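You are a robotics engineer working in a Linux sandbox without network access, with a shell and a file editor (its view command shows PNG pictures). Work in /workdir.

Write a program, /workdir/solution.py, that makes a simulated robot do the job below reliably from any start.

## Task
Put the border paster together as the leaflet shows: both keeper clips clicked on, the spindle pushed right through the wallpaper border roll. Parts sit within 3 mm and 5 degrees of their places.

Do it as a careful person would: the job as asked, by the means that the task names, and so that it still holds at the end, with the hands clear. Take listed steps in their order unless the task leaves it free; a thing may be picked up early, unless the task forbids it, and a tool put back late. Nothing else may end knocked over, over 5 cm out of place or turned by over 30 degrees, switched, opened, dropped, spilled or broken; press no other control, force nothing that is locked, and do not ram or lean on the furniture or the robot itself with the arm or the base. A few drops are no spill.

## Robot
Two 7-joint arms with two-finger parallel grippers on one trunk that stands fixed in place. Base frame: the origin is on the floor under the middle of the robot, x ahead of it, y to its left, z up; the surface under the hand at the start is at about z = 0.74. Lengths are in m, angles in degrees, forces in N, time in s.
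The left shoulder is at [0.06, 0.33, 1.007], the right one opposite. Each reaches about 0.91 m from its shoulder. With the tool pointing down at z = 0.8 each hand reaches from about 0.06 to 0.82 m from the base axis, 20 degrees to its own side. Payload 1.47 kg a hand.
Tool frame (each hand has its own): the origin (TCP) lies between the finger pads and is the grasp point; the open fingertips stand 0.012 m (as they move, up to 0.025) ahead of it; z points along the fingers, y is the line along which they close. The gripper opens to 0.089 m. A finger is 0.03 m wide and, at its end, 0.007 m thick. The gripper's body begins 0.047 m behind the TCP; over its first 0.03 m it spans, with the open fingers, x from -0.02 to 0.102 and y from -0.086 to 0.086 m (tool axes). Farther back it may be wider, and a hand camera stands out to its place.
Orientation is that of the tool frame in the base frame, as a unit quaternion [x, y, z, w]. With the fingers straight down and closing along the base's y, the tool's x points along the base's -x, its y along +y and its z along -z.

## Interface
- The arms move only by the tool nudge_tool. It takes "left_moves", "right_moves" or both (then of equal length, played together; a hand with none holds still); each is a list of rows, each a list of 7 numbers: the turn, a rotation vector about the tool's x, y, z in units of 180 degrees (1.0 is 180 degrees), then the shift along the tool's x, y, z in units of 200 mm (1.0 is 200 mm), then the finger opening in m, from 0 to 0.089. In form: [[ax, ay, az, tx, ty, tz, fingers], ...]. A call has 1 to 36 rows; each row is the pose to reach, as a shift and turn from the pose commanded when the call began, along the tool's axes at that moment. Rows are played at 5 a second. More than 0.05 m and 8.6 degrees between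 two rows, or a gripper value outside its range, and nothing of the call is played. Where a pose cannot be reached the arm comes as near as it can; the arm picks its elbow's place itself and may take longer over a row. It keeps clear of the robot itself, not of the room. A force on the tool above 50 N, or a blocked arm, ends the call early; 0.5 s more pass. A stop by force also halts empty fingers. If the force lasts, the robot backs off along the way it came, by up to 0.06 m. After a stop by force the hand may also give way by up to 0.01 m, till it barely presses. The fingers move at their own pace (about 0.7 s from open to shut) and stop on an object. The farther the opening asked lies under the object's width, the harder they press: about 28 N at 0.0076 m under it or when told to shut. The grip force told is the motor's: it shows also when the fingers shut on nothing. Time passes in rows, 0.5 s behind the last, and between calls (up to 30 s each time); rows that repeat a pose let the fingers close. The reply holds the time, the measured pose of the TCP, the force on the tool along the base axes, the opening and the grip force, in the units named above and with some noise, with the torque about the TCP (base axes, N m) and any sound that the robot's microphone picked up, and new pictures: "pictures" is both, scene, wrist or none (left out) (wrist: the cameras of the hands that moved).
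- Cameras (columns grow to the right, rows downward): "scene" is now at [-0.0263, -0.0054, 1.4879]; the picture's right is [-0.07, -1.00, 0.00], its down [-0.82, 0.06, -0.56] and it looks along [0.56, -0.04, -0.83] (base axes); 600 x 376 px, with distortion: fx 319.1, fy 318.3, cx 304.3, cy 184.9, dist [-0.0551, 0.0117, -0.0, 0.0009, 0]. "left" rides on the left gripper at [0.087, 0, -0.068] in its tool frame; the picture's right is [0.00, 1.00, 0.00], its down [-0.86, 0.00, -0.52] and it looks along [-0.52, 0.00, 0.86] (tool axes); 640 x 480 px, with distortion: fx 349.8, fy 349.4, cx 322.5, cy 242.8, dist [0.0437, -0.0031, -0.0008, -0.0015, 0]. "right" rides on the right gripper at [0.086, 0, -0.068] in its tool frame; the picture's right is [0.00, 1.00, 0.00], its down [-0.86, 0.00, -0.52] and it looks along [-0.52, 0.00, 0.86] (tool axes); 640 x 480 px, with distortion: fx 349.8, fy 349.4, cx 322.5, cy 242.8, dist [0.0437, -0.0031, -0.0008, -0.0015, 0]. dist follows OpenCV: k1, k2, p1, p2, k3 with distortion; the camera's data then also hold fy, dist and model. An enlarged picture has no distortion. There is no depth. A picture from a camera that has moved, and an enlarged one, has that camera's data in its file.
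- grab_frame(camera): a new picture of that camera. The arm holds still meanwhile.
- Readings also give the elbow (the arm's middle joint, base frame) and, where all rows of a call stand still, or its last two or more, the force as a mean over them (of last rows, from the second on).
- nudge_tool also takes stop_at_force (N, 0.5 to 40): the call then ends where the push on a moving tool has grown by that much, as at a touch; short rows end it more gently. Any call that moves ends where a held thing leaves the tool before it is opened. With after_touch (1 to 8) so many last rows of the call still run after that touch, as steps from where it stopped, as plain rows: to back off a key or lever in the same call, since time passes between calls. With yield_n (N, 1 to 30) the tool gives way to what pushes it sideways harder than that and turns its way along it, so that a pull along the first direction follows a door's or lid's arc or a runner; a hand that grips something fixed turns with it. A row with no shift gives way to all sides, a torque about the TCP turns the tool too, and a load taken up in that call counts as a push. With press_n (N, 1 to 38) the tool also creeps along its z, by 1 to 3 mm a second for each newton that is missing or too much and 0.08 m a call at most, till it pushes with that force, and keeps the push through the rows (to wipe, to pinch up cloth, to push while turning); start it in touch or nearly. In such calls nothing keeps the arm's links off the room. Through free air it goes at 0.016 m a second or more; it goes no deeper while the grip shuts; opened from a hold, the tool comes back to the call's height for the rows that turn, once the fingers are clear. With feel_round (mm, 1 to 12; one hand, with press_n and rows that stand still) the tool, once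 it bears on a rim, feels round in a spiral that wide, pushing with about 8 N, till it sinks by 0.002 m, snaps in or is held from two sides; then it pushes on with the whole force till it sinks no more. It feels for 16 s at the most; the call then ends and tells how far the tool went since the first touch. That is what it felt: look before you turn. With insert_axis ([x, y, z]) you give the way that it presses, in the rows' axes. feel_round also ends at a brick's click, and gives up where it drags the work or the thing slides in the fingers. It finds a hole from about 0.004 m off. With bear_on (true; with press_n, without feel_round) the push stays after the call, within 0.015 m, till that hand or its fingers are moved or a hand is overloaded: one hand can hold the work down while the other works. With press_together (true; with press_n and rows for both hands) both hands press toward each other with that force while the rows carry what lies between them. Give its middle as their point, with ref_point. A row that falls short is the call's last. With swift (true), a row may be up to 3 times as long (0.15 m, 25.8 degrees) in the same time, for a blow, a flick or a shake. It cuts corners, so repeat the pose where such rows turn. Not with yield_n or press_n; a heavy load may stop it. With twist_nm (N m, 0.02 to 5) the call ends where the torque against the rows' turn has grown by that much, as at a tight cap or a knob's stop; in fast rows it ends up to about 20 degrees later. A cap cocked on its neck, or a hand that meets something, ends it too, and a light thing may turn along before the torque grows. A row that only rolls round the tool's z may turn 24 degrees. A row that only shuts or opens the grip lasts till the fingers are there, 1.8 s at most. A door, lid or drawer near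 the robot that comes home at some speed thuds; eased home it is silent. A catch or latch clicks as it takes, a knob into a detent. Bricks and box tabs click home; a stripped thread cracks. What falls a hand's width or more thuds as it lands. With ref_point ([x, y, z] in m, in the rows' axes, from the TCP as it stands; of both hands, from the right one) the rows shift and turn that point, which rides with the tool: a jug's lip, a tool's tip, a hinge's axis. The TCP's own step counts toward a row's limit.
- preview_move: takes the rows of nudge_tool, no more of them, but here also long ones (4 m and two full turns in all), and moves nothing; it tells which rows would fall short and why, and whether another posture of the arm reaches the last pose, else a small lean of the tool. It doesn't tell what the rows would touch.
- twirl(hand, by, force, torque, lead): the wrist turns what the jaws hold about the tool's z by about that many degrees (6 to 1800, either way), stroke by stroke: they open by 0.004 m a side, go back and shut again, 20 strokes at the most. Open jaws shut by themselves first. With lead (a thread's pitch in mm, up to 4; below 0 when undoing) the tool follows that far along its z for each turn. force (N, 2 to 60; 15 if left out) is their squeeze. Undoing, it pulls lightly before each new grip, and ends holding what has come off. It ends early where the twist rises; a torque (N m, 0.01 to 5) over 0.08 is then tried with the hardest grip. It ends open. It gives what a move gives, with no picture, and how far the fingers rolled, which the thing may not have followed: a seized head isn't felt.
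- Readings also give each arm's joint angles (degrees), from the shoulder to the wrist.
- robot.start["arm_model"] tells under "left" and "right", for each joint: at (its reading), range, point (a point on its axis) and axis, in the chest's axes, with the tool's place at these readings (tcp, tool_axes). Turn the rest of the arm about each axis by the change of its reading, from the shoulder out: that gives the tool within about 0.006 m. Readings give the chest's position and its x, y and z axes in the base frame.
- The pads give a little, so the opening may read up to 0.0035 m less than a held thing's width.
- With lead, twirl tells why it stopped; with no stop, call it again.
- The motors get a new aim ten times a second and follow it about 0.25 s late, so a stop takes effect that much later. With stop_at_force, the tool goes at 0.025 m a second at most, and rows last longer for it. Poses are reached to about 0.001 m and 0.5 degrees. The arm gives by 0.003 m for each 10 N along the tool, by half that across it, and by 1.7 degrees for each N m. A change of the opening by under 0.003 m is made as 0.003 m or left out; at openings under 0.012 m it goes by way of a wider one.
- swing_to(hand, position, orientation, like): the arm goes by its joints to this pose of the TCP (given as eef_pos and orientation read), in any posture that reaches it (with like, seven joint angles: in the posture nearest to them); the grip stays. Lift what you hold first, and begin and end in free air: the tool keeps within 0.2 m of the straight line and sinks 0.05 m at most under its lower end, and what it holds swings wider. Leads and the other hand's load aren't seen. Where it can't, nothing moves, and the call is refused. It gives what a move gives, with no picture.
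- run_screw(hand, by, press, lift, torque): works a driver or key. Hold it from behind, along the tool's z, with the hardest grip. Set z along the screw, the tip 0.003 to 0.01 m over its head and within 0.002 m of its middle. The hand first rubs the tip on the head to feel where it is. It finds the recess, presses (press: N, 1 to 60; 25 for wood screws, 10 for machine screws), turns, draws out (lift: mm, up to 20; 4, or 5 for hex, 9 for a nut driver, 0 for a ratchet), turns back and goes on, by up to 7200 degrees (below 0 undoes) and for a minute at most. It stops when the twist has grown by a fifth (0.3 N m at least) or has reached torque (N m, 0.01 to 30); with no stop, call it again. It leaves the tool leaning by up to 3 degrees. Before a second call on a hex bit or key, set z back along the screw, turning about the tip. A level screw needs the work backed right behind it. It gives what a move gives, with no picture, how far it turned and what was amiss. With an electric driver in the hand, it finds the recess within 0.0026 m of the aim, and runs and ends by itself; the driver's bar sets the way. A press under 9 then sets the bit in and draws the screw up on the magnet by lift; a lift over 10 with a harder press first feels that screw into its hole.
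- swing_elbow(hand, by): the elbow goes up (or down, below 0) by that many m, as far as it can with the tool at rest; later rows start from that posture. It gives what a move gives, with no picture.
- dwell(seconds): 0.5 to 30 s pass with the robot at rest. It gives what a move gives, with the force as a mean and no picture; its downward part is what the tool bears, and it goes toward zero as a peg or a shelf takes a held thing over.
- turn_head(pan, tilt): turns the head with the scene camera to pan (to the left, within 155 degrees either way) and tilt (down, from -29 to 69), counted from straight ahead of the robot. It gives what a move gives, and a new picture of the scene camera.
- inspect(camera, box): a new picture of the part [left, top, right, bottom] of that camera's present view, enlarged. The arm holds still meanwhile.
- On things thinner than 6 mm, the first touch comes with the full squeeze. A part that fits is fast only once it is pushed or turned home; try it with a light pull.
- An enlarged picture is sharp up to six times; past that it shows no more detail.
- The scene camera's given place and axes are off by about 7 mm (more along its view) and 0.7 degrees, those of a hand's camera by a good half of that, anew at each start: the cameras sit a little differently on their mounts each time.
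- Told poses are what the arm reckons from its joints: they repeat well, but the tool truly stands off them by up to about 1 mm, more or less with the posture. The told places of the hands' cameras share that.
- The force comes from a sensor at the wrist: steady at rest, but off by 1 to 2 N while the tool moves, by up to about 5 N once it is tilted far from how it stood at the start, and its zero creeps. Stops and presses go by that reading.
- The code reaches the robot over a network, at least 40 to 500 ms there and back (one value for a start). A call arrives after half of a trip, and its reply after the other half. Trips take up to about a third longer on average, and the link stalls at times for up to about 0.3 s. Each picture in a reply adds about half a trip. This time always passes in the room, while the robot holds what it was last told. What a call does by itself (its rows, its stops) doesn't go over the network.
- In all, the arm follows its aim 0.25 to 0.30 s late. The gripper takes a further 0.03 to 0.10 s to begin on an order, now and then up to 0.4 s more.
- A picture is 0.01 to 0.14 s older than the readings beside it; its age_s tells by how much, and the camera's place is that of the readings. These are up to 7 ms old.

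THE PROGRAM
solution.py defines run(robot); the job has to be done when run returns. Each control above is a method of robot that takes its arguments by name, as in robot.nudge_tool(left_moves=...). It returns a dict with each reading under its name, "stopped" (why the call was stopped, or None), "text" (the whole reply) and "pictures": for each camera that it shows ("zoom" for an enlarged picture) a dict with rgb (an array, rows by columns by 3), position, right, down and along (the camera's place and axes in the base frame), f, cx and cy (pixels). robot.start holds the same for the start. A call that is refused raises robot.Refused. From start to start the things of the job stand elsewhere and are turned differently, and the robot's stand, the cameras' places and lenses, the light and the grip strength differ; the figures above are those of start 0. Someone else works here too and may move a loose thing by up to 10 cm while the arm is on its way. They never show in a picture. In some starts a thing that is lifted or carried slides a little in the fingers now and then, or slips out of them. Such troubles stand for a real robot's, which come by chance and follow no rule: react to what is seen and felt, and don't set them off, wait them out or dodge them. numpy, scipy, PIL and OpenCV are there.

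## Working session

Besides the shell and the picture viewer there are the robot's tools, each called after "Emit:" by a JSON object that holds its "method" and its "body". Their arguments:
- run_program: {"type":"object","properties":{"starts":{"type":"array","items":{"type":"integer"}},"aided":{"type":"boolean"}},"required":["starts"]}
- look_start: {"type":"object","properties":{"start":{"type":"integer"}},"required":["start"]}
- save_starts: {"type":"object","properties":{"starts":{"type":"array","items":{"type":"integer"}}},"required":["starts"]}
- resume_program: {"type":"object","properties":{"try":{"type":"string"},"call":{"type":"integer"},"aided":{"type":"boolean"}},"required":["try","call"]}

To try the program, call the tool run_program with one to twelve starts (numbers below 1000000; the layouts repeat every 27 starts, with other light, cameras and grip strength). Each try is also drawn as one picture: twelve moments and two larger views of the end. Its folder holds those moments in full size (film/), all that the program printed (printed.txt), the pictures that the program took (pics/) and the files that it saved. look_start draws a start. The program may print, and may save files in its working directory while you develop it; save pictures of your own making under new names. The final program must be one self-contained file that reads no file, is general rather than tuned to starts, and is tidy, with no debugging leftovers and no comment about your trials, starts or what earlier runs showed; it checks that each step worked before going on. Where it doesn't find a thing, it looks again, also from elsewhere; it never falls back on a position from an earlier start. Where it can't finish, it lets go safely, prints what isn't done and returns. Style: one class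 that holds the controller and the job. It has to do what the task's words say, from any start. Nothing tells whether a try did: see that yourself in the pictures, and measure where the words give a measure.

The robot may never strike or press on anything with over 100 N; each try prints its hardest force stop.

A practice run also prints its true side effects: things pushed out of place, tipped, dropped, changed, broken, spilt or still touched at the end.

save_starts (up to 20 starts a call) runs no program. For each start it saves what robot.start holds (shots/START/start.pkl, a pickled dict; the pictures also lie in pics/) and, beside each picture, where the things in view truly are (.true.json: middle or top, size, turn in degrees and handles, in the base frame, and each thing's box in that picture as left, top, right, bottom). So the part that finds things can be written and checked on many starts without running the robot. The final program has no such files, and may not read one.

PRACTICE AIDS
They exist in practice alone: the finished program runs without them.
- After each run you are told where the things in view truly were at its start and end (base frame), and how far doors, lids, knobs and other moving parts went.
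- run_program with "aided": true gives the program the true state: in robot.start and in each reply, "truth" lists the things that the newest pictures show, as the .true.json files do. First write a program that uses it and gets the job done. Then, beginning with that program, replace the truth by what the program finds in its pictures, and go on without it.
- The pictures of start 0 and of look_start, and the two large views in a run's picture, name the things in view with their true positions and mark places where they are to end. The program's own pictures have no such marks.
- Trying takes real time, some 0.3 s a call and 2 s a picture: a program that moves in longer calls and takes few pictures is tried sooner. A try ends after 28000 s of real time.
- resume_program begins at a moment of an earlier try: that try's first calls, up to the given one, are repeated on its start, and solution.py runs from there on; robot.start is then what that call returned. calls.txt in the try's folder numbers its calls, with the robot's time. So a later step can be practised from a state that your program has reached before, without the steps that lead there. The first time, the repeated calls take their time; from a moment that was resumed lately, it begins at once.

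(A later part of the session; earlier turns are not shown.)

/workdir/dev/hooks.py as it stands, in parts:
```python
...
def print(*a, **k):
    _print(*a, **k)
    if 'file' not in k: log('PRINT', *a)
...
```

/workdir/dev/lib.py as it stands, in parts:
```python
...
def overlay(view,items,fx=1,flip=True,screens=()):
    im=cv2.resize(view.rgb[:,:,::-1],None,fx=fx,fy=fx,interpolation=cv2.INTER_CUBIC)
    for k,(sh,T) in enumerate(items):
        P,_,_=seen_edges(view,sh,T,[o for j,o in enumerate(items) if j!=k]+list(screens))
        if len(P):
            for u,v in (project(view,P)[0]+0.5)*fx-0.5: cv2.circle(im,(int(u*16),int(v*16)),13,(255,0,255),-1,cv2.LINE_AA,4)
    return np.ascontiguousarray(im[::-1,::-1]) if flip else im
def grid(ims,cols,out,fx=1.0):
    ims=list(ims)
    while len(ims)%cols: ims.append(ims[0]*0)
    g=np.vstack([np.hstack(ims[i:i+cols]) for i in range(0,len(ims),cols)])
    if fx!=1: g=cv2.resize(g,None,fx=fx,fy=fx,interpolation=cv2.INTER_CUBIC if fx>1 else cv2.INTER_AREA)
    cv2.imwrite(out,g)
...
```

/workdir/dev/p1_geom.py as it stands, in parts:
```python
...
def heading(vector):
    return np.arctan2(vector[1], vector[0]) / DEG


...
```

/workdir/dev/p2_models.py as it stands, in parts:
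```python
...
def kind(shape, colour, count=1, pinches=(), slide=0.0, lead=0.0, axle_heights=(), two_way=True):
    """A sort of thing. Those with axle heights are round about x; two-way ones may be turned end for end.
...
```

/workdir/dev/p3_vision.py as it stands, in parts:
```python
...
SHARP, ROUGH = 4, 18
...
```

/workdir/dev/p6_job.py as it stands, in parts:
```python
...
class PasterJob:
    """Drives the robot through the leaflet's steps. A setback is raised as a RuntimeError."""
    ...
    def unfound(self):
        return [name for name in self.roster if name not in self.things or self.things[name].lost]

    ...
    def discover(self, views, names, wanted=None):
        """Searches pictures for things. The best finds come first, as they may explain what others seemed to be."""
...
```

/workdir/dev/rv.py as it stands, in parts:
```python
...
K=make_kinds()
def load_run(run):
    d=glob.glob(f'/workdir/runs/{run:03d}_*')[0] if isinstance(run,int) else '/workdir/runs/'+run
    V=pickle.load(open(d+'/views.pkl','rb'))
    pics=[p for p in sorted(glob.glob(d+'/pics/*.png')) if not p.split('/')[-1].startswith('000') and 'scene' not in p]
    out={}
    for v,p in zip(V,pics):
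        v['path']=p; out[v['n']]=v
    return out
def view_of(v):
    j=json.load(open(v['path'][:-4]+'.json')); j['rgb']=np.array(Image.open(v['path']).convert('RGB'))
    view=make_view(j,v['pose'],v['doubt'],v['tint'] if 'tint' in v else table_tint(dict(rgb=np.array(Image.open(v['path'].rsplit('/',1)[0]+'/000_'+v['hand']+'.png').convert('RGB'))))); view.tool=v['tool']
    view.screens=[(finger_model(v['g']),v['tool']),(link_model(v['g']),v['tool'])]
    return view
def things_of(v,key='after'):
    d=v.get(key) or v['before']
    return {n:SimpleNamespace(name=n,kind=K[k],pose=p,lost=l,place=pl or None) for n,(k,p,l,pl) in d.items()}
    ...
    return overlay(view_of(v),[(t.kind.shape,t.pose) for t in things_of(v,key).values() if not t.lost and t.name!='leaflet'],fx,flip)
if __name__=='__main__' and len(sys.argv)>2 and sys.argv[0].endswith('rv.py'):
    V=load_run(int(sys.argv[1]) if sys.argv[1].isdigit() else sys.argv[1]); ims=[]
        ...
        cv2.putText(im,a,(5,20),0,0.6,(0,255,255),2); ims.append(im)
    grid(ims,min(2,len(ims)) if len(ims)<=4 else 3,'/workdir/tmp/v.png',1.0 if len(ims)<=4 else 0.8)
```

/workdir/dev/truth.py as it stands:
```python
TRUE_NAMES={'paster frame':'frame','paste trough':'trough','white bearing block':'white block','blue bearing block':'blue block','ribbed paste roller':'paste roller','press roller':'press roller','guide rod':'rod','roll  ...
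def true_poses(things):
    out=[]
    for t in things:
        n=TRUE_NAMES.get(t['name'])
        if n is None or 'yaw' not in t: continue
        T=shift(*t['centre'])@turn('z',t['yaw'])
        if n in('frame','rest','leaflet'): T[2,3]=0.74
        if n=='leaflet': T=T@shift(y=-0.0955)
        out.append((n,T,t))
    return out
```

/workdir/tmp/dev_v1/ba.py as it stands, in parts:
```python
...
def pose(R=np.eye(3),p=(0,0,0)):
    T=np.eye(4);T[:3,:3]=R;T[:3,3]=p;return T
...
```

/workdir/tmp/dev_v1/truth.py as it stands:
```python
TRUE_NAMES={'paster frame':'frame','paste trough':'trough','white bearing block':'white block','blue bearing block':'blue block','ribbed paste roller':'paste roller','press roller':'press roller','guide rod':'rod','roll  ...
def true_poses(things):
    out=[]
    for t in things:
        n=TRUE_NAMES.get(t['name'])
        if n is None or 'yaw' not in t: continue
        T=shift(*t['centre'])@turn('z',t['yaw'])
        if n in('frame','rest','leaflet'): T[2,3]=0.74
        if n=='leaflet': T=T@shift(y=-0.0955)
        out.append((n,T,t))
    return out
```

Emit:
{"method": "run_program", "body": {"starts": [29,30,31,33,34,35,37,39,40,42,44,45], "aided": true}}

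```text
start 29: the program ran to its end; ended at 96 s after 52 calls; force stops 0; side effects: none; picture: runs/014_start29/film.png
truly, at the start (base frame, m): paster frame middle [0.417, -0.071, 0.791], turned -90.0 degrees; paste trough middle [0.477, -0.268, 0.756], turned -94.0 degrees; white bearing block middle [0.391, -0.199, 0.752], turned -32.0 degrees; blue bearing block middle [0.369, 0.059, 0.757], turned -81.0 degrees; white bearing block middle [0.25, 0.072, 0.752], turned 175.0 degrees; blue bearing block middle [0.345, -0.511, 0.757], turned 16.0 degrees; ribbed paste roller middle [0.272, 0.249, 0.772], turned -107.0 degrees; press roller middle [0.339, 0.228, 0.772], turned -107.0 degrees; guide rod middle [0.551, 0.133, 0.747], turned 84.0 degrees; roll spindle middle [0.452, 0.186, 0.772], turned -107.0 degrees; wiper bar middle [0.386, -0.385, 0.75], turned -2.0 degrees; wallpaper border roll middle [0.504, -0.489, 0.766], turned -58.0 degrees; keeper clip middle [0.272, -0.211, 0.746], turned 172.0 degrees; keeper clip middle [0.32, -0.339, 0.746], turned 99.0 degrees; roller rest middle [0.363, 0.221, 0.758], turned -107.0 degrees; leaflet middle [0.73, 0.019, 0.873], turned -101.0 degrees
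truly, at the end (base frame, m): paster frame middle [0.417, -0.071, 0.791], turned -90.0 degrees; paste trough middle [0.477, -0.268, 0.756], turned -94.0 degrees; white bearing block middle [0.391, -0.199, 0.752], turned -32.0 degrees; blue bearing block middle [0.369, 0.059, 0.757], turned -81.0 degrees; white bearing block middle [0.25, 0.072, 0.752], turned 175.0 degrees; blue bearing block middle [0.345, -0.511, 0.757], turned 16.0 degrees; ribbed paste roller middle [0.272, 0.249, 0.772], turned -107.0 degrees; press roller middle [0.339, 0.228, 0.772], turned -107.0 degrees; guide rod middle [0.551, 0.133, 0.747], turned 84.0 degrees; roll spindle middle [0.452, 0.186, 0.772], turned -107.0 degrees; wiper bar middle [0.386, -0.385, 0.75], turned -2.0 degrees; wallpaper border roll middle [0.504, -0.489, 0.766], turned -58.0 degrees; keeper clip middle [0.272, -0.211, 0.746], turned 172.0 degrees; keeper clip middle [0.32, -0.339, 0.746], turned 99.0 degrees; yellow tester pot middle [0.395, -0.61, 0.755], turned -60.0 degrees; white work shorts middle [0.466, 0.728, 0.773], its own corners (two of the hem, then the upper outer ends) [[0.418, 0.738, 0.741], [0.424, 0.621, 0.741], [0.533, 0.606, 0.745], [0.558, 0.755, 0.743]], the middle of its top edge [0.487, 0.651, 0.741], 18% lying open
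truly, parts that move: green mailer left inner wall turns from 90 (shut) to 0 (open) degrees: -0 at the start, -0 to -0 on the way, -0 at the end

start 30: the program ran to its end; ended at 65 s after 35 calls; force stops 0; side effects: none; picture: runs/014_start30/film.png
truly, at the start (base frame, m): paster frame middle [0.448, -0.015, 0.791], turned 179.0 degrees; paste trough middle [0.464, -0.231, 0.756], turned -72.0 degrees; white bearing block middle [0.273, 0.062, 0.752], turned -157.0 degrees; blue bearing block middle [0.332, 0.127, 0.757], turned -68.0 degrees; white bearing block middle [0.347, -0.208, 0.752], turned -177.0 degrees; blue bearing block middle [0.674, -0.262, 0.757], turned -64.0 degrees; ribbed paste roller middle [0.289, 0.287, 0.772], turned -100.0 degrees; press roller middle [0.358, 0.275, 0.772], turned -100.0 degrees; guide rod middle [0.451, 0.257, 0.753], turned 120.0 degrees; roll spindle middle [0.475, 0.247, 0.772], turned -100.0 degrees; wiper bar middle [0.539, -0.275, 0.75], turned -92.0 degrees; wallpaper border roll middle [0.32, -0.457, 0.766], turned 36.0 degrees; keeper clip middle [0.259, -0.204, 0.746], turned -87.0 degrees; keeper clip middle [0.266, -0.351, 0.746], turned 18.0 degrees; roller rest middle [0.383, 0.271, 0.758], turned -100.0 degrees; leaflet middle [0.701, 0.092, 0.873], turned -85.0 degrees
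truly, at the end (base frame, m): paster frame middle [0.448, -0.015, 0.791], turned 179.0 degrees; paste trough middle [0.464, -0.231, 0.756], turned -72.0 degrees; white bearing block middle [0.273, 0.062, 0.752], turned -157.0 degrees; blue bearing block middle [0.332, 0.127, 0.757], turned -68.0 degrees; white bearing block middle [0.347, -0.208, 0.752], turned -177.0 degrees; blue bearing block middle [0.674, -0.262, 0.757], turned -64.0 degrees; ribbed paste roller middle [0.289, 0.287, 0.772], turned -100.0 degrees; press roller middle [0.358, 0.275, 0.772], turned -100.0 degrees; guide rod middle [0.451, 0.257, 0.753], turned 120.0 degrees; roll spindle middle [0.475, 0.247, 0.772], turned -100.0 degrees; wiper bar middle [0.539, -0.275, 0.75], turned -92.0 degrees; wallpaper border roll middle [0.32, -0.457, 0.766], turned 36.0 degrees; keeper clip middle [0.259, -0.204, 0.746], turned -87.0 degrees; keeper clip middle [0.266, -0.351, 0.746], turned 18.0 degrees; yellow tester pot middle [0.395, -0.56, 0.755], turned -60.0 degrees; white work shorts middle [0.466, 0.778, 0.773], its own corners (two of the hem, then the upper outer ends) [[0.418, 0.788, 0.741], [0.424, 0.671, 0.741], [0.533, 0.656, 0.745], [0.558, 0.805, 0.743]], the middle of its top edge [0.487, 0.701, 0.741], 18% lying open
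truly, parts that move: green mailer left inner wall turns from 90 (shut) to 0 (open) degrees: -0 at the start, -0 to -0 on the way, -0 at the end

start 31: the program ran to its end; ended at 74 s after 36 calls; force stops 0; side effects: none; picture: runs/014_start31/film.png
truly, at the start (base frame, m): paster frame middle [0.524, -0.049, 0.791], turned -103.0 degrees; paste trough middle [0.335, -0.5, 0.756], turned -137.0 degrees; white bearing block middle [0.355, -0.218, 0.752], turned 157.0 degrees; blue bearing block middle [0.343, -0.129, 0.757], turned -55.0 degrees; white bearing block middle [0.335, 0.111, 0.752], turned 180.0 degrees; blue bearing block middle [0.353, 0.038, 0.757], turned 113.0 degrees; ribbed paste roller middle [0.314, 0.294, 0.772], turned -107.0 degrees; press roller middle [0.381, 0.273, 0.772], turned -107.0 degrees; guide rod middle [0.612, 0.178, 0.747], turned -92.0 degrees; roll spindle middle [0.493, 0.231, 0.772], turned -107.0 degrees; wiper bar middle [0.574, -0.234, 0.75], turned 0.0 degrees; wallpaper border roll middle [0.553, -0.484, 0.766], turned 25.0 degrees; keeper clip middle [0.404, -0.311, 0.746], turned 172.0 degrees; keeper clip middle [0.427, -0.385, 0.746], turned -94.0 degrees; roller rest middle [0.404, 0.266, 0.758], turned -107.0 degrees; leaflet middle [0.791, -0.049, 0.873], turned -91.0 degrees
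truly, at the end (base frame, m): paster frame middle [0.524, -0.049, 0.791], turned -103.0 degrees; paste trough middle [0.335, -0.5, 0.756], turned -137.0 degrees; white bearing block middle [0.355, -0.218, 0.752], turned 157.0 degrees; blue bearing block middle [0.343, -0.129, 0.757], turned -55.0 degrees; white bearing block middle [0.335, 0.111, 0.752], turned 180.0 degrees; blue bearing block middle [0.353, 0.038, 0.757], turned 113.0 degrees; ribbed paste roller middle [0.314, 0.294, 0.772], turned -107.0 degrees; press roller middle [0.381, 0.273, 0.772], turned -107.0 degrees; guide rod middle [0.612, 0.178, 0.747], turned -92.0 degrees; roll spindle middle [0.493, 0.231, 0.772], turned -107.0 degrees; wiper bar middle [0.574, -0.234, 0.75], turned 0.0 degrees; wallpaper border roll middle [0.553, -0.484, 0.766], turned 25.0 degrees; keeper clip middle [0.404, -0.311, 0.746], turned 172.0 degrees; keeper clip middle [0.427, -0.385, 0.746], turned -94.0 degrees; yellow tester pot middle [0.445, -0.56, 0.755], turned -60.0 degrees; white work shorts middle [0.516, 0.778, 0.773], its own corners (two of the hem, then the upper outer ends) [[0.468, 0.788, 0.741], [0.474, 0.671, 0.741], [0.583, 0.656, 0.745], [0.608, 0.805, 0.743]], the middle of its top edge [0.537, 0.701, 0.741], 18% lying open
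truly, parts that move: green mailer left inner wall turns from 90 (shut) to 0 (open) degrees: -0 at the start, -0 to -0 on the way, -0 at the end

start 33: the program ran to its end; ended at 59 s after 31 calls; force stops 0; side effects: none; picture: runs/014_start33/film.png
truly, at the start (base frame, m): paster frame middle [0.732, -0.006, 0.791], turned -95.0 degrees; paste trough middle [0.702, -0.23, 0.756], turned -90.0 degrees; white bearing block middle [0.614, -0.375, 0.752], turned -80.0 degrees; blue bearing block middle [0.495, -0.03, 0.757], turned -15.0 degrees; white bearing block middle [0.562, -0.066, 0.752], turned 53.0 degrees; blue bearing block middle [0.827, -0.251, 0.757], turned -77.0 degrees; ribbed paste roller middle [0.525, 0.245, 0.772], turned -86.0 degrees; press roller middle [0.595, 0.25, 0.772], turned -86.0 degrees; guide rod middle [0.686, 0.279, 0.753], turned -1.0 degrees; roll spindle middle [0.715, 0.251, 0.772], turned -86.0 degrees; wiper bar middle [0.763, -0.231, 0.75], turned -92.0 degrees; wallpaper border roll middle [0.743, -0.423, 0.766], turned -50.0 degrees; keeper clip middle [0.591, -0.24, 0.746], turned -41.0 degrees; keeper clip middle [0.528, -0.331, 0.746], turned -116.0 degrees; roller rest middle [0.62, 0.252, 0.758], turned -86.0 degrees
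truly, at the end (base frame, m): paster frame middle [0.732, -0.006, 0.791], turned -95.0 degrees; paste trough middle [0.702, -0.23, 0.756], turned -90.0 degrees; white bearing block middle [0.614, -0.375, 0.752], turned -80.0 degrees; blue bearing block middle [0.495, -0.03, 0.757], turned -15.0 degrees; white bearing block middle [0.562, -0.066, 0.752], turned 53.0 degrees; blue bearing block middle [0.827, -0.251, 0.757], turned -77.0 degrees; ribbed paste roller middle [0.525, 0.245, 0.772], turned -86.0 degrees; press roller middle [0.595, 0.25, 0.772], turned -86.0 degrees; guide rod middle [0.686, 0.279, 0.753], turned -1.0 degrees; roll spindle middle [0.715, 0.251, 0.772], turned -86.0 degrees; wiper bar middle [0.763, -0.231, 0.75], turned -92.0 degrees; wallpaper border roll middle [0.743, -0.423, 0.766], turned -50.0 degrees; keeper clip middle [0.591, -0.24, 0.746], turned -41.0 degrees; keeper clip middle [0.528, -0.331, 0.746], turned -116.0 degrees; yellow tester pot middle [0.645, -0.56, 0.755], turned -60.0 degrees; green mailer left inner wall middle [0.586, -0.676, 0.741], turned to -0.0 degrees (shut 90.0, open 0.0)
truly, parts that move: green mailer left front ear turns from 90 (shut) to 0 (open) degrees: -0 at the start, -0 to -0 on the way, -0 at the end; green mailer left inner wall turns from 90 (shut) to 0 (open) degrees: -0 at the start, -0 to -0 on the way, -0 at the end

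start 34: the program ran to its end; ended at 65 s after 35 calls; force stops 0; side effects: none; picture: runs/014_start34/film.png
truly, at the start (base frame, m): paster frame middle [0.525, 0.13, 0.791], turned -90.0 degrees; paste trough middle [0.483, -0.063, 0.756], turned -97.0 degrees; white bearing block middle [0.411, -0.065, 0.752], turned 163.0 degrees; blue bearing block middle [0.342, -0.229, 0.757], turned 81.0 degrees; white bearing block middle [0.395, -0.144, 0.752], turned 96.0 degrees; blue bearing block middle [0.349, 0.027, 0.757], turned 146.0 degrees; ribbed paste roller middle [0.357, 0.272, 0.762], turned 103.0 degrees; press roller middle [0.504, 0.354, 0.772], turned -82.0 degrees; guide rod middle [0.651, 0.333, 0.747], turned -63.0 degrees; roll spindle middle [0.624, 0.363, 0.772], turned -82.0 degrees; wiper bar middle [0.608, -0.064, 0.75], turned -79.0 degrees; wallpaper border roll middle [0.616, -0.225, 0.766], turned -20.0 degrees; keeper clip middle [0.482, -0.205, 0.746], turned -77.0 degrees; keeper clip middle [0.357, -0.35, 0.746], turned -44.0 degrees; roller rest middle [0.528, 0.357, 0.758], turned -82.0 degrees; yellow tester pot middle [0.495, -0.41, 0.755], turned -60.0 degrees
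truly, at the end (base frame, m): paster frame middle [0.525, 0.13, 0.791], turned -90.0 degrees; paste trough middle [0.483, -0.063, 0.756], turned -97.0 degrees; white bearing block middle [0.411, -0.065, 0.752], turned 163.0 degrees; blue bearing block middle [0.342, -0.229, 0.757], turned 81.0 degrees; white bearing block middle [0.395, -0.144, 0.752], turned 96.0 degrees; blue bearing block middle [0.349, 0.027, 0.757], turned 146.0 degrees; ribbed paste roller middle [0.357, 0.272, 0.762], turned 103.0 degrees; press roller middle [0.504, 0.354, 0.772], turned -82.0 degrees; guide rod middle [0.651, 0.333, 0.747], turned -63.0 degrees; roll spindle middle [0.624, 0.363, 0.772], turned -82.0 degrees; wiper bar middle [0.608, -0.064, 0.75], turned -79.0 degrees; wallpaper border roll middle [0.616, -0.225, 0.766], turned -20.0 degrees; keeper clip middle [0.482, -0.205, 0.746], turned -77.0 degrees; keeper clip middle [0.357, -0.35, 0.746], turned -44.0 degrees; yellow tester pot middle [0.495, -0.41, 0.755], turned -60.0 degrees; green mailer left inner wall middle [0.436, -0.526, 0.741], turned to -0.0 degrees (shut 90.0, open 0.0)
truly, parts that move: green mailer left front ear turns from 90 (shut) to 0 (open) degrees: -0 at the start, -0 to -0 on the way, -0 at the end; green mailer left outer wall turns from 90 (shut) to 0 (open) degrees: -0 at the start, -0 to -0 on the way, -0 at the end; green mailer left inner wall turns from 90 (shut) to 0 (open) degrees: -0 at the start, -0 to -0 on the way, -0 at the end

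start 35: the program ran to its end; ended at 74 s after 38 calls; force stops 0; side effects: none; picture: runs/014_start35/film.png
truly, at the start (base frame, m): paster frame middle [0.475, 0.03, 0.791], turned -90.0 degrees; paste trough middle [0.369, -0.143, 0.756], turned 99.0 degrees; white bearing block middle [0.295, -0.094, 0.752], turned 124.0 degrees; blue bearing block middle [0.306, 0.093, 0.757], turned 119.0 degrees; white bearing block middle [0.32, -0.281, 0.752], turned 38.0 degrees; blue bearing block middle [0.317, -0.339, 0.757], turned 79.0 degrees; ribbed paste roller middle [0.292, 0.276, 0.772], turned -85.0 degrees; press roller middle [0.362, 0.283, 0.772], turned -85.0 degrees; guide rod middle [0.56, 0.26, 0.747], turned 102.0 degrees; roll spindle middle [0.482, 0.287, 0.772], turned -85.0 degrees; wiper bar middle [0.605, -0.199, 0.75], turned 136.0 degrees; wallpaper border roll middle [0.516, -0.379, 0.766], turned -68.0 degrees; keeper clip middle [0.287, -0.211, 0.746], turned -155.0 degrees; keeper clip middle [0.381, -0.319, 0.746], turned -34.0 degrees; roller rest middle [0.387, 0.285, 0.758], turned -85.0 degrees; leaflet middle [0.809, -0.002, 0.873], turned -90.0 degrees
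truly, at the end (base frame, m): paster frame middle [0.475, 0.03, 0.791], turned -90.0 degrees; paste trough middle [0.369, -0.143, 0.756], turned 99.0 degrees; white bearing block middle [0.295, -0.094, 0.752], turned 124.0 degrees; blue bearing block middle [0.306, 0.093, 0.757], turned 119.0 degrees; white bearing block middle [0.32, -0.281, 0.752], turned 38.0 degrees; blue bearing block middle [0.317, -0.339, 0.757], turned 79.0 degrees; ribbed paste roller middle [0.292, 0.276, 0.772], turned -85.0 degrees; press roller middle [0.362, 0.283, 0.772], turned -85.0 degrees; guide rod middle [0.56, 0.26, 0.747], turned 102.0 degrees; roll spindle middle [0.482, 0.287, 0.772], turned -85.0 degrees; wiper bar middle [0.605, -0.199, 0.75], turned 136.0 degrees; wallpaper border roll middle [0.516, -0.379, 0.766], turned -68.0 degrees; keeper clip middle [0.287, -0.211, 0.746], turned -155.0 degrees; keeper clip middle [0.381, -0.319, 0.746], turned -34.0 degrees; yellow tester pot middle [0.445, -0.51, 0.755], turned -60.0 degrees; green mailer left inner wall middle [0.386, -0.626, 0.741], turned to -0.0 degrees (shut 90.0, open 0.0)
truly, parts that move: green mailer left inner wall turns from 90 (shut) to 0 (open) degrees: -0 at the start, -0 to -0 on the way, -0 at the end; green mailer left wall top turns from 90 (shut) to 0 (open) degrees: -0 at the start, -0 to -0 on the way, -0 at the end

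start 37: the program ran to its end; ended at 70 s after 36 calls; force stops 0; side effects: none; picture: runs/014_start37/film.png
truly, at the start (base frame, m): paster frame middle [0.478, -0.019, 0.791], turned 0.0 degrees; paste trough middle [0.47, -0.219, 0.756], turned -87.0 degrees; white bearing block middle [0.319, 0.097, 0.752], turned 41.0 degrees; blue bearing block middle [0.603, 0.083, 0.757], turned 19.0 degrees; white bearing block middle [0.345, -0.185, 0.752], turned 145.0 degrees; blue bearing block middle [0.33, -0.299, 0.757], turned 4.0 degrees; ribbed paste roller middle [0.356, 0.248, 0.772], turned -92.0 degrees; press roller middle [0.426, 0.246, 0.772], turned -92.0 degrees; guide rod middle [0.556, 0.224, 0.75], turned 35.0 degrees; roll spindle middle [0.545, 0.235, 0.772], turned -92.0 degrees; wiper bar middle [0.655, -0.297, 0.75], turned -157.0 degrees; wallpaper border roll middle [0.447, -0.457, 0.766], turned 15.0 degrees; keeper clip middle [0.391, -0.279, 0.746], turned -33.0 degrees; keeper clip middle [0.349, -0.41, 0.746], turned 37.0 degrees; roller rest middle [0.451, 0.245, 0.758], turned -92.0 degrees
truly, at the end (base frame, m): paster frame middle [0.478, -0.019, 0.791], turned 0.0 degrees; paste trough middle [0.47, -0.219, 0.756], turned -87.0 degrees; white bearing block middle [0.319, 0.097, 0.752], turned 41.0 degrees; blue bearing block middle [0.603, 0.083, 0.757], turned 19.0 degrees; white bearing block middle [0.345, -0.185, 0.752], turned 145.0 degrees; blue bearing block middle [0.33, -0.299, 0.757], turned 4.0 degrees; ribbed paste roller middle [0.356, 0.248, 0.772], turned -92.0 degrees; press roller middle [0.426, 0.246, 0.772], turned -92.0 degrees; guide rod middle [0.556, 0.224, 0.75], turned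 35.0 degrees; roll spindle middle [0.545, 0.235, 0.772], turned -92.0 degrees; wiper bar middle [0.655, -0.297, 0.75], turned -157.0 degrees; wallpaper border roll middle [0.447, -0.457, 0.766], turned 15.0 degrees; keeper clip middle [0.391, -0.279, 0.746], turned -33.0 degrees; keeper clip middle [0.349, -0.41, 0.746], turned 37.0 degrees; yellow tester pot middle [0.445, -0.56, 0.755], turned -60.0 degrees; white work shorts middle [0.516, 0.778, 0.773], its own corners (two of the hem, then the upper outer ends) [[0.468, 0.788, 0.741], [0.474, 0.671, 0.741], [0.583, 0.656, 0.745], [0.608, 0.805, 0.743]], the middle of its top edge [0.537, 0.701, 0.741], 18% lying open
truly, parts that move: green mailer left inner wall turns from 90 (shut) to 0 (open) degrees: -0 at the start, -0 to -0 on the way, -0 at the end

start 39: the program ran to its end; ended at 77 s after 38 calls; force stops 0; side effects: none; picture: runs/014_start39/film.png
truly, at the start (base frame, m): paster frame middle [0.455, 0.099, 0.791], turned 78.0 degrees; paste trough middle [0.324, -0.086, 0.756], turned -2.0 degrees; white bearing block middle [0.421, -0.108, 0.752], turned -165.0 degrees; blue bearing block middle [0.422, -0.262, 0.757], turned -116.0 degrees; white bearing block middle [0.348, -0.26, 0.752], turned 2.0 degrees; blue bearing block middle [0.298, 0.077, 0.757], turned 3.0 degrees; ribbed paste roller middle [0.329, 0.349, 0.772], turned -96.0 degrees; press roller middle [0.399, 0.342, 0.772], turned -96.0 degrees; guide rod middle [0.459, 0.336, 0.772], turned -96.0 degrees; roll spindle middle [0.518, 0.323, 0.772], turned -96.0 degrees; wiper bar middle [0.551, -0.16, 0.75], turned -108.0 degrees; wallpaper border roll middle [0.44, -0.36, 0.766], turned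 -13.0 degrees; keeper clip middle [0.321, -0.194, 0.746], turned -28.0 degrees; keeper clip middle [0.266, -0.292, 0.746], turned -95.0 degrees; roller rest middle [0.424, 0.34, 0.758], turned -96.0 degrees; leaflet middle [0.744, 0.04, 0.873], turned -80.0 degrees
truly, at the end (base frame, m): paster frame middle [0.455, 0.099, 0.791], turned 78.0 degrees; paste trough middle [0.324, -0.086, 0.756], turned -2.0 degrees; white bearing block middle [0.421, -0.108, 0.752], turned -165.0 degrees; blue bearing block middle [0.422, -0.262, 0.757], turned -116.0 degrees; white bearing block middle [0.348, -0.26, 0.752], turned 2.0 degrees; blue bearing block middle [0.298, 0.077, 0.757], turned 3.0 degrees; ribbed paste roller middle [0.329, 0.349, 0.772], turned -96.0 degrees; press roller middle [0.399, 0.342, 0.772], turned -96.0 degrees; guide rod middle [0.459, 0.336, 0.772], turned -96.0 degrees; roll spindle middle [0.518, 0.323, 0.772], turned -96.0 degrees; wiper bar middle [0.551, -0.16, 0.75], turned -108.0 degrees; wallpaper border roll middle [0.44, -0.36, 0.766], turned -13.0 degrees; keeper clip middle [0.321, -0.194, 0.746], turned -28.0 degrees; keeper clip middle [0.266, -0.292, 0.746], turned -95.0 degrees; yellow tester pot middle [0.395, -0.46, 0.755], turned -60.0 degrees; green mailer left inner wall middle [0.336, -0.576, 0.741], turned to -0.0 degrees (shut 90.0, open 0.0)
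truly, parts that move: green mailer left wall top turns from 90 (shut) to 0 (open) degrees: -0 at the start, -0 to -0 on the way, -0 at the end; green mailer left inner wall turns from 90 (shut) to 0 (open) degrees: -0 at the start, -0 to -0 on the way, -0 at the end

start 40: the program ran to its end; ended at 77 s after 36 calls; force stops 0; side effects: none; picture: runs/014_start40/film.png
truly, at the start (base frame, m): paster frame middle [0.474, 0.02, 0.791], turned -84.0 degrees; paste trough middle [0.513, -0.411, 0.756], turned -175.0 degrees; white bearing block middle [0.376, 0.188, 0.752], turned -3.0 degrees; blue bearing block middle [0.417, -0.333, 0.757], turned 93.0 degrees; white bearing block middle [0.317, -0.081, 0.752], turned 21.0 degrees; blue bearing block middle [0.291, 0.107, 0.757], turned 30.0 degrees; ribbed paste roller middle [0.31, 0.338, 0.772], turned -100.0 degrees; press roller middle [0.379, 0.326, 0.772], turned -100.0 degrees; guide rod middle [0.56, 0.248, 0.747], turned -90.0 degrees; roll spindle middle [0.496, 0.298, 0.772], turned -100.0 degrees; wiper bar middle [0.494, -0.176, 0.75], turned -65.0 degrees; wallpaper border roll middle [0.524, -0.326, 0.766], turned 171.0 degrees; keeper clip middle [0.319, -0.2, 0.746], turned 44.0 degrees; keeper clip middle [0.393, -0.266, 0.746], turned 102.0 degrees; roller rest middle [0.404, 0.321, 0.758], turned -100.0 degrees; leaflet middle [0.731, 0.066, 0.873], turned -98.0 degrees
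truly, at the end (base frame, m): paster frame middle [0.474, 0.02, 0.791], turned -84.0 degrees; paste trough middle [0.513, -0.411, 0.756], turned -175.0 degrees; white bearing block middle [0.376, 0.188, 0.752], turned -3.0 degrees; blue bearing block middle [0.417, -0.333, 0.757], turned 93.0 degrees; white bearing block middle [0.317, -0.081, 0.752], turned 21.0 degrees; blue bearing block middle [0.291, 0.107, 0.757], turned 30.0 degrees; ribbed paste roller middle [0.31, 0.338, 0.772], turned -100.0 degrees; press roller middle [0.379, 0.326, 0.772], turned -100.0 degrees; guide rod middle [0.56, 0.248, 0.747], turned -90.0 degrees; roll spindle middle [0.496, 0.298, 0.772], turned -100.0 degrees; wiper bar middle [0.494, -0.176, 0.75], turned -65.0 degrees; wallpaper border roll middle [0.524, -0.326, 0.766], turned 171.0 degrees; keeper clip middle [0.319, -0.2, 0.746], turned 44.0 degrees; keeper clip middle [0.393, -0.266, 0.746], turned 102.0 degrees; yellow tester pot middle [0.395, -0.51, 0.755], turned -60.0 degrees; white work shorts middle [0.465, 0.828, 0.773], its own corners (two of the hem, then the upper outer ends) [[0.418, 0.838, 0.741], [0.424, 0.721, 0.741], [0.533, 0.706, 0.745], [0.558, 0.855, 0.743]], the middle of its top edge [0.487, 0.751, 0.741], 18% lying open
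truly, parts that move: green mailer left inner wall turns from 90 (shut) to 0 (open) degrees: -0 at the start, -0 to -0 on the way, -0 at the end

start 42: the program ran to its end; ended at 70 s after 36 calls; force stops 0; side effects: none; picture: runs/014_start42/film.png
truly, at the start (base frame, m): paster frame middle [0.482, 0.022, 0.791], turned 90.0 degrees; paste trough middle [0.442, -0.185, 0.756], turned -109.0 degrees; white bearing block middle [0.584, -0.167, 0.752], turned 40.0 degrees; blue bearing block middle [0.581, -0.24, 0.757], turned -139.0 degrees; white bearing block middle [0.294, -0.038, 0.752], turned -92.0 degrees; blue bearing block middle [0.493, -0.328, 0.757], turned 137.0 degrees; ribbed paste roller middle [0.297, 0.233, 0.762], turned -89.0 degrees; press roller middle [0.408, 0.237, 0.772], turned -90.0 degrees; guide rod middle [0.441, 0.233, 0.753], turned 10.0 degrees; roll spindle middle [0.528, 0.23, 0.772], turned -90.0 degrees; wiper bar middle [0.285, -0.367, 0.75], turned -100.0 degrees; wallpaper border roll middle [0.494, -0.47, 0.766], turned 167.0 degrees; keeper clip middle [0.333, -0.192, 0.746], turned -55.0 degrees; keeper clip middle [0.406, -0.324, 0.746], turned -94.0 degrees; roller rest middle [0.433, 0.237, 0.758], turned -90.0 degrees; leaflet middle [0.785, -0.049, 0.873], turned -89.0 degrees
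truly, at the end (base frame, m): paster frame middle [0.482, 0.022, 0.791], turned 90.0 degrees; paste trough middle [0.442, -0.185, 0.756], turned -109.0 degrees; white bearing block middle [0.584, -0.167, 0.752], turned 40.0 degrees; blue bearing block middle [0.581, -0.24, 0.757], turned -139.0 degrees; white bearing block middle [0.294, -0.038, 0.752], turned -92.0 degrees; blue bearing block middle [0.493, -0.328, 0.757], turned 137.0 degrees; ribbed paste roller middle [0.297, 0.233, 0.762], turned -89.0 degrees; press roller middle [0.408, 0.237, 0.772], turned -90.0 degrees; guide rod middle [0.441, 0.233, 0.753], turned 10.0 degrees; roll spindle middle [0.528, 0.23, 0.772], turned -90.0 degrees; wiper bar middle [0.285, -0.367, 0.75], turned -100.0 degrees; wallpaper border roll middle [0.494, -0.47, 0.766], turned 167.0 degrees; keeper clip middle [0.333, -0.192, 0.746], turned -55.0 degrees; keeper clip middle [0.406, -0.324, 0.746], turned -94.0 degrees; yellow tester pot middle [0.445, -0.56, 0.755], turned -60.0 degrees; white work shorts middle [0.516, 0.778, 0.773], its own corners (two of the hem, then the upper outer ends) [[0.468, 0.788, 0.741], [0.474, 0.671, 0.741], [0.583, 0.656, 0.745], [0.608, 0.805, 0.743]], the middle of its top edge [0.537, 0.701, 0.741], 18% lying open
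truly, parts that move: green mailer left inner wall turns from 90 (shut) to 0 (open) degrees: -0 at the start, -0 to -0 on the way, -0 at the end

start 44: the program ran to its end; ended at 77 s after 38 calls; force stops 0; side effects: none; picture: runs/014_start44/film.png
truly, at the start (base frame, m): paster frame middle [0.506, -0.004, 0.791], turned -92.0 degrees; paste trough middle [0.351, -0.379, 0.756], turned 79.0 degrees; white bearing block middle [0.472, -0.254, 0.752], turned -118.0 degrees; blue bearing block middle [0.487, -0.414, 0.757], turned 117.0 degrees; white bearing block middle [0.486, -0.173, 0.752], turned 64.0 degrees; blue bearing block middle [0.64, -0.352, 0.757], turned 144.0 degrees; ribbed paste roller middle [0.351, 0.208, 0.762], turned -81.0 degrees; press roller middle [0.512, 0.295, 0.772], turned -90.0 degrees; guide rod middle [0.569, 0.324, 0.752], turned -172.0 degrees; roll spindle middle [0.633, 0.289, 0.772], turned -90.0 degrees; wiper bar middle [0.632, -0.21, 0.75], turned -80.0 degrees; wallpaper border roll middle [0.525, -0.335, 0.766], turned 0.0 degrees; keeper clip middle [0.407, -0.245, 0.746], turned -87.0 degrees; keeper clip middle [0.429, -0.42, 0.746], turned -36.0 degrees; roller rest middle [0.537, 0.295, 0.758], turned -90.0 degrees; yellow tester pot middle [0.495, -0.51, 0.755], turned -60.0 degrees
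truly, at the end (base frame, m): paster frame middle [0.506, -0.004, 0.791], turned -92.0 degrees; paste trough middle [0.351, -0.379, 0.756], turned 79.0 degrees; white bearing block middle [0.472, -0.254, 0.752], turned -118.0 degrees; blue bearing block middle [0.487, -0.414, 0.757], turned 117.0 degrees; white bearing block middle [0.486, -0.173, 0.752], turned 64.0 degrees; blue bearing block middle [0.64, -0.352, 0.757], turned 144.0 degrees; ribbed paste roller middle [0.351, 0.208, 0.762], turned -81.0 degrees; press roller middle [0.512, 0.295, 0.772], turned -90.0 degrees; guide rod middle [0.569, 0.324, 0.752], turned -172.0 degrees; roll spindle middle [0.633, 0.289, 0.772], turned -90.0 degrees; wiper bar middle [0.632, -0.21, 0.75], turned -80.0 degrees; wallpaper border roll middle [0.525, -0.335, 0.766], turned 0.0 degrees; keeper clip middle [0.407, -0.245, 0.746], turned -87.0 degrees; keeper clip middle [0.429, -0.42, 0.746], turned -36.0 degrees; yellow tester pot middle [0.495, -0.51, 0.755], turned -60.0 degrees; green mailer left inner wall middle [0.436, -0.626, 0.741], turned to -0.0 degrees (shut 90.0, open 0.0)
truly, parts that move: green mailer left inner wall turns from 90 (shut) to 0 (open) degrees: -0 at the start, -0 to -0 on the way, -0 at the end; green mailer left wall top turns from 90 (shut) to 0 (open) degrees: -0 at the start, -0 to -0 on the way, -0 at the end

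start 45: the program ran to its end; ended at 72 s after 36 calls; force stops 0; side effects: none; picture: runs/014_start45/film.png
truly, at the start (base frame, m): paster frame middle [0.504, 0.031, 0.791], turned 87.0 degrees; paste trough middle [0.57, -0.152, 0.756], turned -102.0 degrees; white bearing block middle [0.658, -0.153, 0.752], turned -124.0 degrees; blue bearing block middle [0.385, -0.345, 0.757], turned 5.0 degrees; white bearing block middle [0.48, -0.126, 0.752], turned 19.0 degrees; blue bearing block middle [0.652, 0.037, 0.757], turned -148.0 degrees; ribbed paste roller middle [0.463, 0.26, 0.772], turned -87.0 degrees; press roller middle [0.533, 0.264, 0.772], turned -87.0 degrees; guide rod middle [0.666, 0.285, 0.75], turned -150.0 degrees; roll spindle middle [0.653, 0.263, 0.772], turned -87.0 degrees; wiper bar middle [0.72, -0.344, 0.75], turned 83.0 degrees; wallpaper border roll middle [0.59, -0.356, 0.766], turned 160.0 degrees; keeper clip middle [0.448, -0.343, 0.746], turned -66.0 degrees; keeper clip middle [0.443, -0.427, 0.746], turned -134.0 degrees; roller rest middle [0.558, 0.265, 0.758], turned -87.0 degrees
truly, at the end (base frame, m): paster frame middle [0.504, 0.031, 0.791], turned 87.0 degrees; paste trough middle [0.57, -0.152, 0.756], turned -102.0 degrees; white bearing block middle [0.658, -0.153, 0.752], turned -124.0 degrees; blue bearing block middle [0.385, -0.345, 0.757], turned 5.0 degrees; white bearing block middle [0.48, -0.126, 0.752], turned 19.0 degrees; blue bearing block middle [0.652, 0.037, 0.757], turned -148.0 degrees; ribbed paste roller middle [0.463, 0.26, 0.772], turned -87.0 degrees; press roller middle [0.533, 0.264, 0.772], turned -87.0 degrees; guide rod middle [0.666, 0.285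, 0.75], turned -150.0 degrees; roll spindle middle [0.653, 0.263, 0.772], turned -87.0 degrees; wiper bar middle [0.72, -0.344, 0.75], turned 83.0 degrees; wallpaper border roll middle [0.59, -0.356, 0.766], turned 160.0 degrees; keeper clip middle [0.448, -0.343, 0.746], turned -66.0 degrees; keeper clip middle [0.443, -0.427, 0.746], turned -134.0 degrees; yellow tester pot middle [0.545, -0.56, 0.755], turned -60.0 degrees; green mailer left inner wall middle [0.486, -0.676, 0.741], turned to -0.0 degrees (shut 90.0, open 0.0)
truly, parts that move: green mailer left inner wall turns from 90 (shut) to 0 (open) degrees: -0 at the start, -0 to -0 on the way, -0 at the end; green mailer left front ear turns from 90 (shut) to 0 (open) degrees: -0 at the start, -0 to -0 on the way, -0 at the end
```

```bash
cd /workdir; for d in runs/014_*; do echo $d $(grep -c discover $d/log.txt) $(grep "view.*False" $d/log.txt | cut -c6-); grep "mount\|Trace\|Error" $d/log.txt | sed 's/frame \[[^]]*\]//' | cut -c1-110; done
```

```text
runs/014_start29 2
[42] mount right [0.7, 1.2, 6.8, -0.1, 0.0, 0.7] table 0.7398  -90.2 [-2, 0, 0]
[73] mount left [3.7, 3.2, -7.3, -0.2, -0.1, 0.1] table 0.7404  -90.03 [-1, 0, 0]
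runs/014_start30 1
[27] mount right [1.7, -1.2, 7.8, -0.4, -0.2, 0.1] table 0.7405  179.4 [0, 0, 1]
[48] mount left [-2.0, -2.3, 1.8, 0.2, -0.2, -0.2] table 0.7402  179.26 [0, 0, 0]
runs/014_start31 2
[32] mount right [1.2, -0.4, 4.8, 0.3, 0.2, -0.0] table 0.7403  -103.33 [0, 0, 0]
[54] mount left [-0.1, 3.7, -2.3, 0.3, -0.0, 0.1] table 0.7395  -103.3 [1, 0, 0]
runs/014_start33 3
[26] mount right [0.4, -0.6, -0.1, -0.5, 0.1, 0.4] table 0.7408  -95.14 [0, 0, 1]
[41] mount left [-4.1, 0.2, 7.3, -0.4, 0.4, -0.3] table 0.7405  -94.81 [0, 0, 0]
runs/014_start34 5
[28] mount right [4.8, 0.3, -1.0, 0.1, 0.2, -0.5] table 0.7404  -90.19 [0, 0, 0]
[49] mount left [4.8, 1.5, -3.0, 0.1, 0.0, 0.4] table 0.7403  -90.05 [0, 1, 0]
runs/014_start35 4
[35] mount right [2.9, -0.4, 2.1, 0.0, -0.1, -0.2] table 0.7404  -89.94 [0, 0, 0]
[56] mount left [-0.1, -0.6, -5.3, -0.1, -0.3, -0.1] table 0.7408  -89.97 [0, 0, 1]
runs/014_start37 3
[30] mount right [2.2, 0.7, -9.0, -0.3, -0.0, -0.2] table 0.7404  0.02 [1, 0, 0]
[52] mount left [-0.7, 0.1, -1.6, -0.5, 0.3, 0.1] table 0.7399  0.03 [1, -1, 0]
runs/014_start39 5
[38] mount right [-0.5, -2.5, 6.8, -0.2, 0.3, 0.0] table 0.7407  77.68 [0, 0, 1]
[58] mount left [-0.6, -1.6, 7.2, -0.3, 0.0, 0.2] table 0.7405  77.62 [0, 0, 1]
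runs/014_start40 3
[33] mount right [-0.2, 4.3, 1.7, 0.4, -0.0, 0.0] table 0.7408  -84.48 [0, -1, 1]
[56] mount left [-2.6, 0.4, -3.2, 0.0, 0.1, -0.3] table 0.741  -84.61 [0, 0, 1]
runs/014_start42 4
[31] mount right [0.3, -2.0, -9.1, -0.3, -0.1, -0.2] table 0.74  90.18 [-1, 0, 0]
[52] mount left [-0.3, 3.0, 3.8, -0.1, 0.4, -0.7] table 0.7405  90.15 [0, 0, 0]
runs/014_start44 4
[36] mount right [-0.1, 2.1, 6.1, 0.1, 0.6, -0.1] table 0.7406  -91.74 [-1, 0, 1]
[58] mount left [-1.3, -0.2, 5.7, -0.1, -0.1, -0.1] table 0.7404  -91.79 [-1, 0, 0]
runs/014_start45 2
[30] mount right [1.8, 0.8, 5.8, 0.3, -0.2, -0.2] table 0.7397  87.2 [1, -1, 0]
[52] mount left [-0.2, 0.9, -4.6, 0.4, -0.4, 0.1] table 0.7408  87.24 [0, 0, 1]
```

```bash
cd /workdir && cat > dev/tsurv.py <<'E'
exec(open('/workdir/dev/rv.py').read().split("if __name__")[0])
exec(open('/workdir/dev/p6_job.py').read())
def setup(run):
    V=load_run(run); vs=list(V.values())[-6:]
    job=PasterJob.__new__(PasterJob); job.kinds=K
    job.roster={kind.name + suffix: kind for kind in K.values() for suffix in ([""] if kind.count == 1 else [" 1", " 2"])}
    job.table=vs[0]['table']; job.things=things_of(vs[0],'before'); job.refuted=[]; job.held=None
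    for t in job.things.values(): t.view=SimpleNamespace(doubt=ROUGH); t.views=[]
    tr={}
    for v in V.values():
        for t in v['truth']: tr[(t['name'],tuple(np.round(t.get('centre',[0]),2)))]=t
    return job,[view_of(v) for v in vs],true_poses(list(tr.values()))
def report(job,truth):
    out=[]
    for n in job.roster:
        if n=='pot': 
            if n in job.unfound(): out.append('-pot')
            continue
        if n in job.unfound(): out.append('MISSING '+n); continue
        t=job.things[n]; c=[T for k,T,_ in truth if k==t.kind.name]
        if not c: continue
        T=min(c,key=lambda T:np.linalg.norm((T-t.pose)[:3,3])); e=(t.pose-T)[:3,3]*1000
        a=(heading(t.pose[:,0])-heading(T[:,0])+180)%360-180
        if len(t.kind.twins)>1 or n=='rest': a=(a+90)%180-90
        if np.abs(e).max()>2.6 or abs(a)>3: out.append(f"{n}{e.round().astype(int).tolist()}/{a:.0f}")
    return out
if __name__=='__main__' and sys.argv[0].endswith('tsurv.py'):
    for a in sys.argv[1:]:
        job,views,truth=setup('014_start'+a); t0=time.process_time()
        if hasattr(job,'take_stock'): job.take_stock(views)
        else: job.discover(views,['rest']); job.discover(views,job.roster)
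        print(a,f'{time.process_time()-t0:.0f}s',*report(job,truth),flush=True)
        pickle.dump({n:(t.kind.name,t.pose) for n,t in job.things.items() if not t.lost},open(f'/workdir/tmp/surv_{a}.pkl','wb'))
E
cat > dev/tsurv.sh <<'E'
export OMP_NUM_THREADS=1 OPENBLAS_NUM_THREADS=1
cd /workdir; (python3 dev/tsurv.py 29 30 31 33 34 35 > tmp/a.txt 2>&1 & python3 dev/tsurv.py 37 39 40 42 44 45 > tmp/b.txt 2>&1; wait); cat tmp/a.txt tmp/b.txt
E
bash dev/tsurv.sh
```

```text
29 21s leaflet[26, 5, 2]/178 paste roller[-1, 0, -3]/-0 roll[-4, 0, 8]/0 press roller[-4, -14, 0]/-1
30 22s leaflet[3, 11, -7]/1 MISSING rest roll[2, -1, 6]/0 press roller[-3, 1, -17]/0 spindle[8, 19, -26]/-180 rod[0, 2, -3]/-0 MISSING white block 2
31 14s leaflet[-2, 5, -1]/0 paste roller[485, -534, -11]/-74 roll[1, 1, 5]/0 press roller[1, 0, 3]/-0 spindle[1, 4, -2]/-0
33 22s leaflet[-472, 216, 2]/176 paste roller[-1, 0, -3]/0 roll[1, 2, 5]/-0 spindle[205, -381, -25]/-180 rod[326, -511, -2]/5
34 18s leaflet[15, -790, 2]/7 paste roller[2, 0, 6]/-0 roll[2, 3, 10]/-0 rod[63, -383, 3]/-34
35 28s MISSING leaflet trough[5, 0, 1]/0 paste roller[-1, 0, -3]/1 roll[2, 1, 4]/-0 spindle[232, -397, -24]/-5 MISSING clip 2 blue block 2[8, -1, 0]/-90
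37 19s leaflet[5, -5, -3]/-1 paste roller[-1, 0, -3]/0 roll[1, 0, 5]/-0
39 29s MISSING leaflet paste roller[-1, -1, -3]/0 roll[1, 0, 6]/0 press roller[0, 0, -3]/0 spindle[151, -407, -25]/16
40 23s leaflet[19, 5, 6]/2 roll[2, 2, 8]/-0 press roller[3, 11, 1]/-0 rod[0, 0, 4]/-0
42 16s leaflet[-8, 16, 0]/-0 roll[1, 3, 4]/-1 rod[321, -492, -2]/-13
44 41s leaflet[2, 10, 2]/-0 paste roller[1, 2, 3]/-0 roll[0, -3, 10]/0 press roller[0, 1, -4]/0 rod[202, -607, -2]/-23
45 20s leaflet[-412, 311, 2]/179 paste roller[170, 392, 0]/87 roll[1, 2, 8]/1
```

```bash
cd /workdir && cat > dev/vs.py <<'E'
exec(open('/workdir/dev/tsurv.py').read().split("if __name__")[0])
ims=[]
for a in sys.argv[1:]:
    s,ks=a.split(':'); job,views,truth=setup('014_start'+s); F=pickle.load(open(f'/workdir/tmp/surv_{s}.pkl','rb'))
    for k in ks:
        im=overlay(views[int(k)],[(K[n].shape,T) for n,T in F.values()],1,False); cv2.putText(im,s+':'+k,(5,20),0,0.6,(0,255,255),2); ims.append(im)
grid(ims,min(3,len(ims)) if len(ims)!=4 else 2,'/workdir/tmp/v.png',1.0 if len(ims)<=4 else 0.85)
E
python3 dev/vs.py 30:012345
```

```text
Traceback (most recent call last):
  File "/workdir/dev/vs.py", line 1, in <module>
    exec(open('/workdir/dev/tsurv.py').read().split("if __name__")[0])
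    ~~~~^^^^^^^^^^^^^^^^^^^^^^^^^^^^^^^^^^^^^^^^^^^^^^^^^^^^^^^^^^^^^^
  File "<string>", line 1
    exec(open('/workdir/dev/rv.py').read().split("
                                                 ^
SyntaxError: unterminated string literal (detected at line 1)
```

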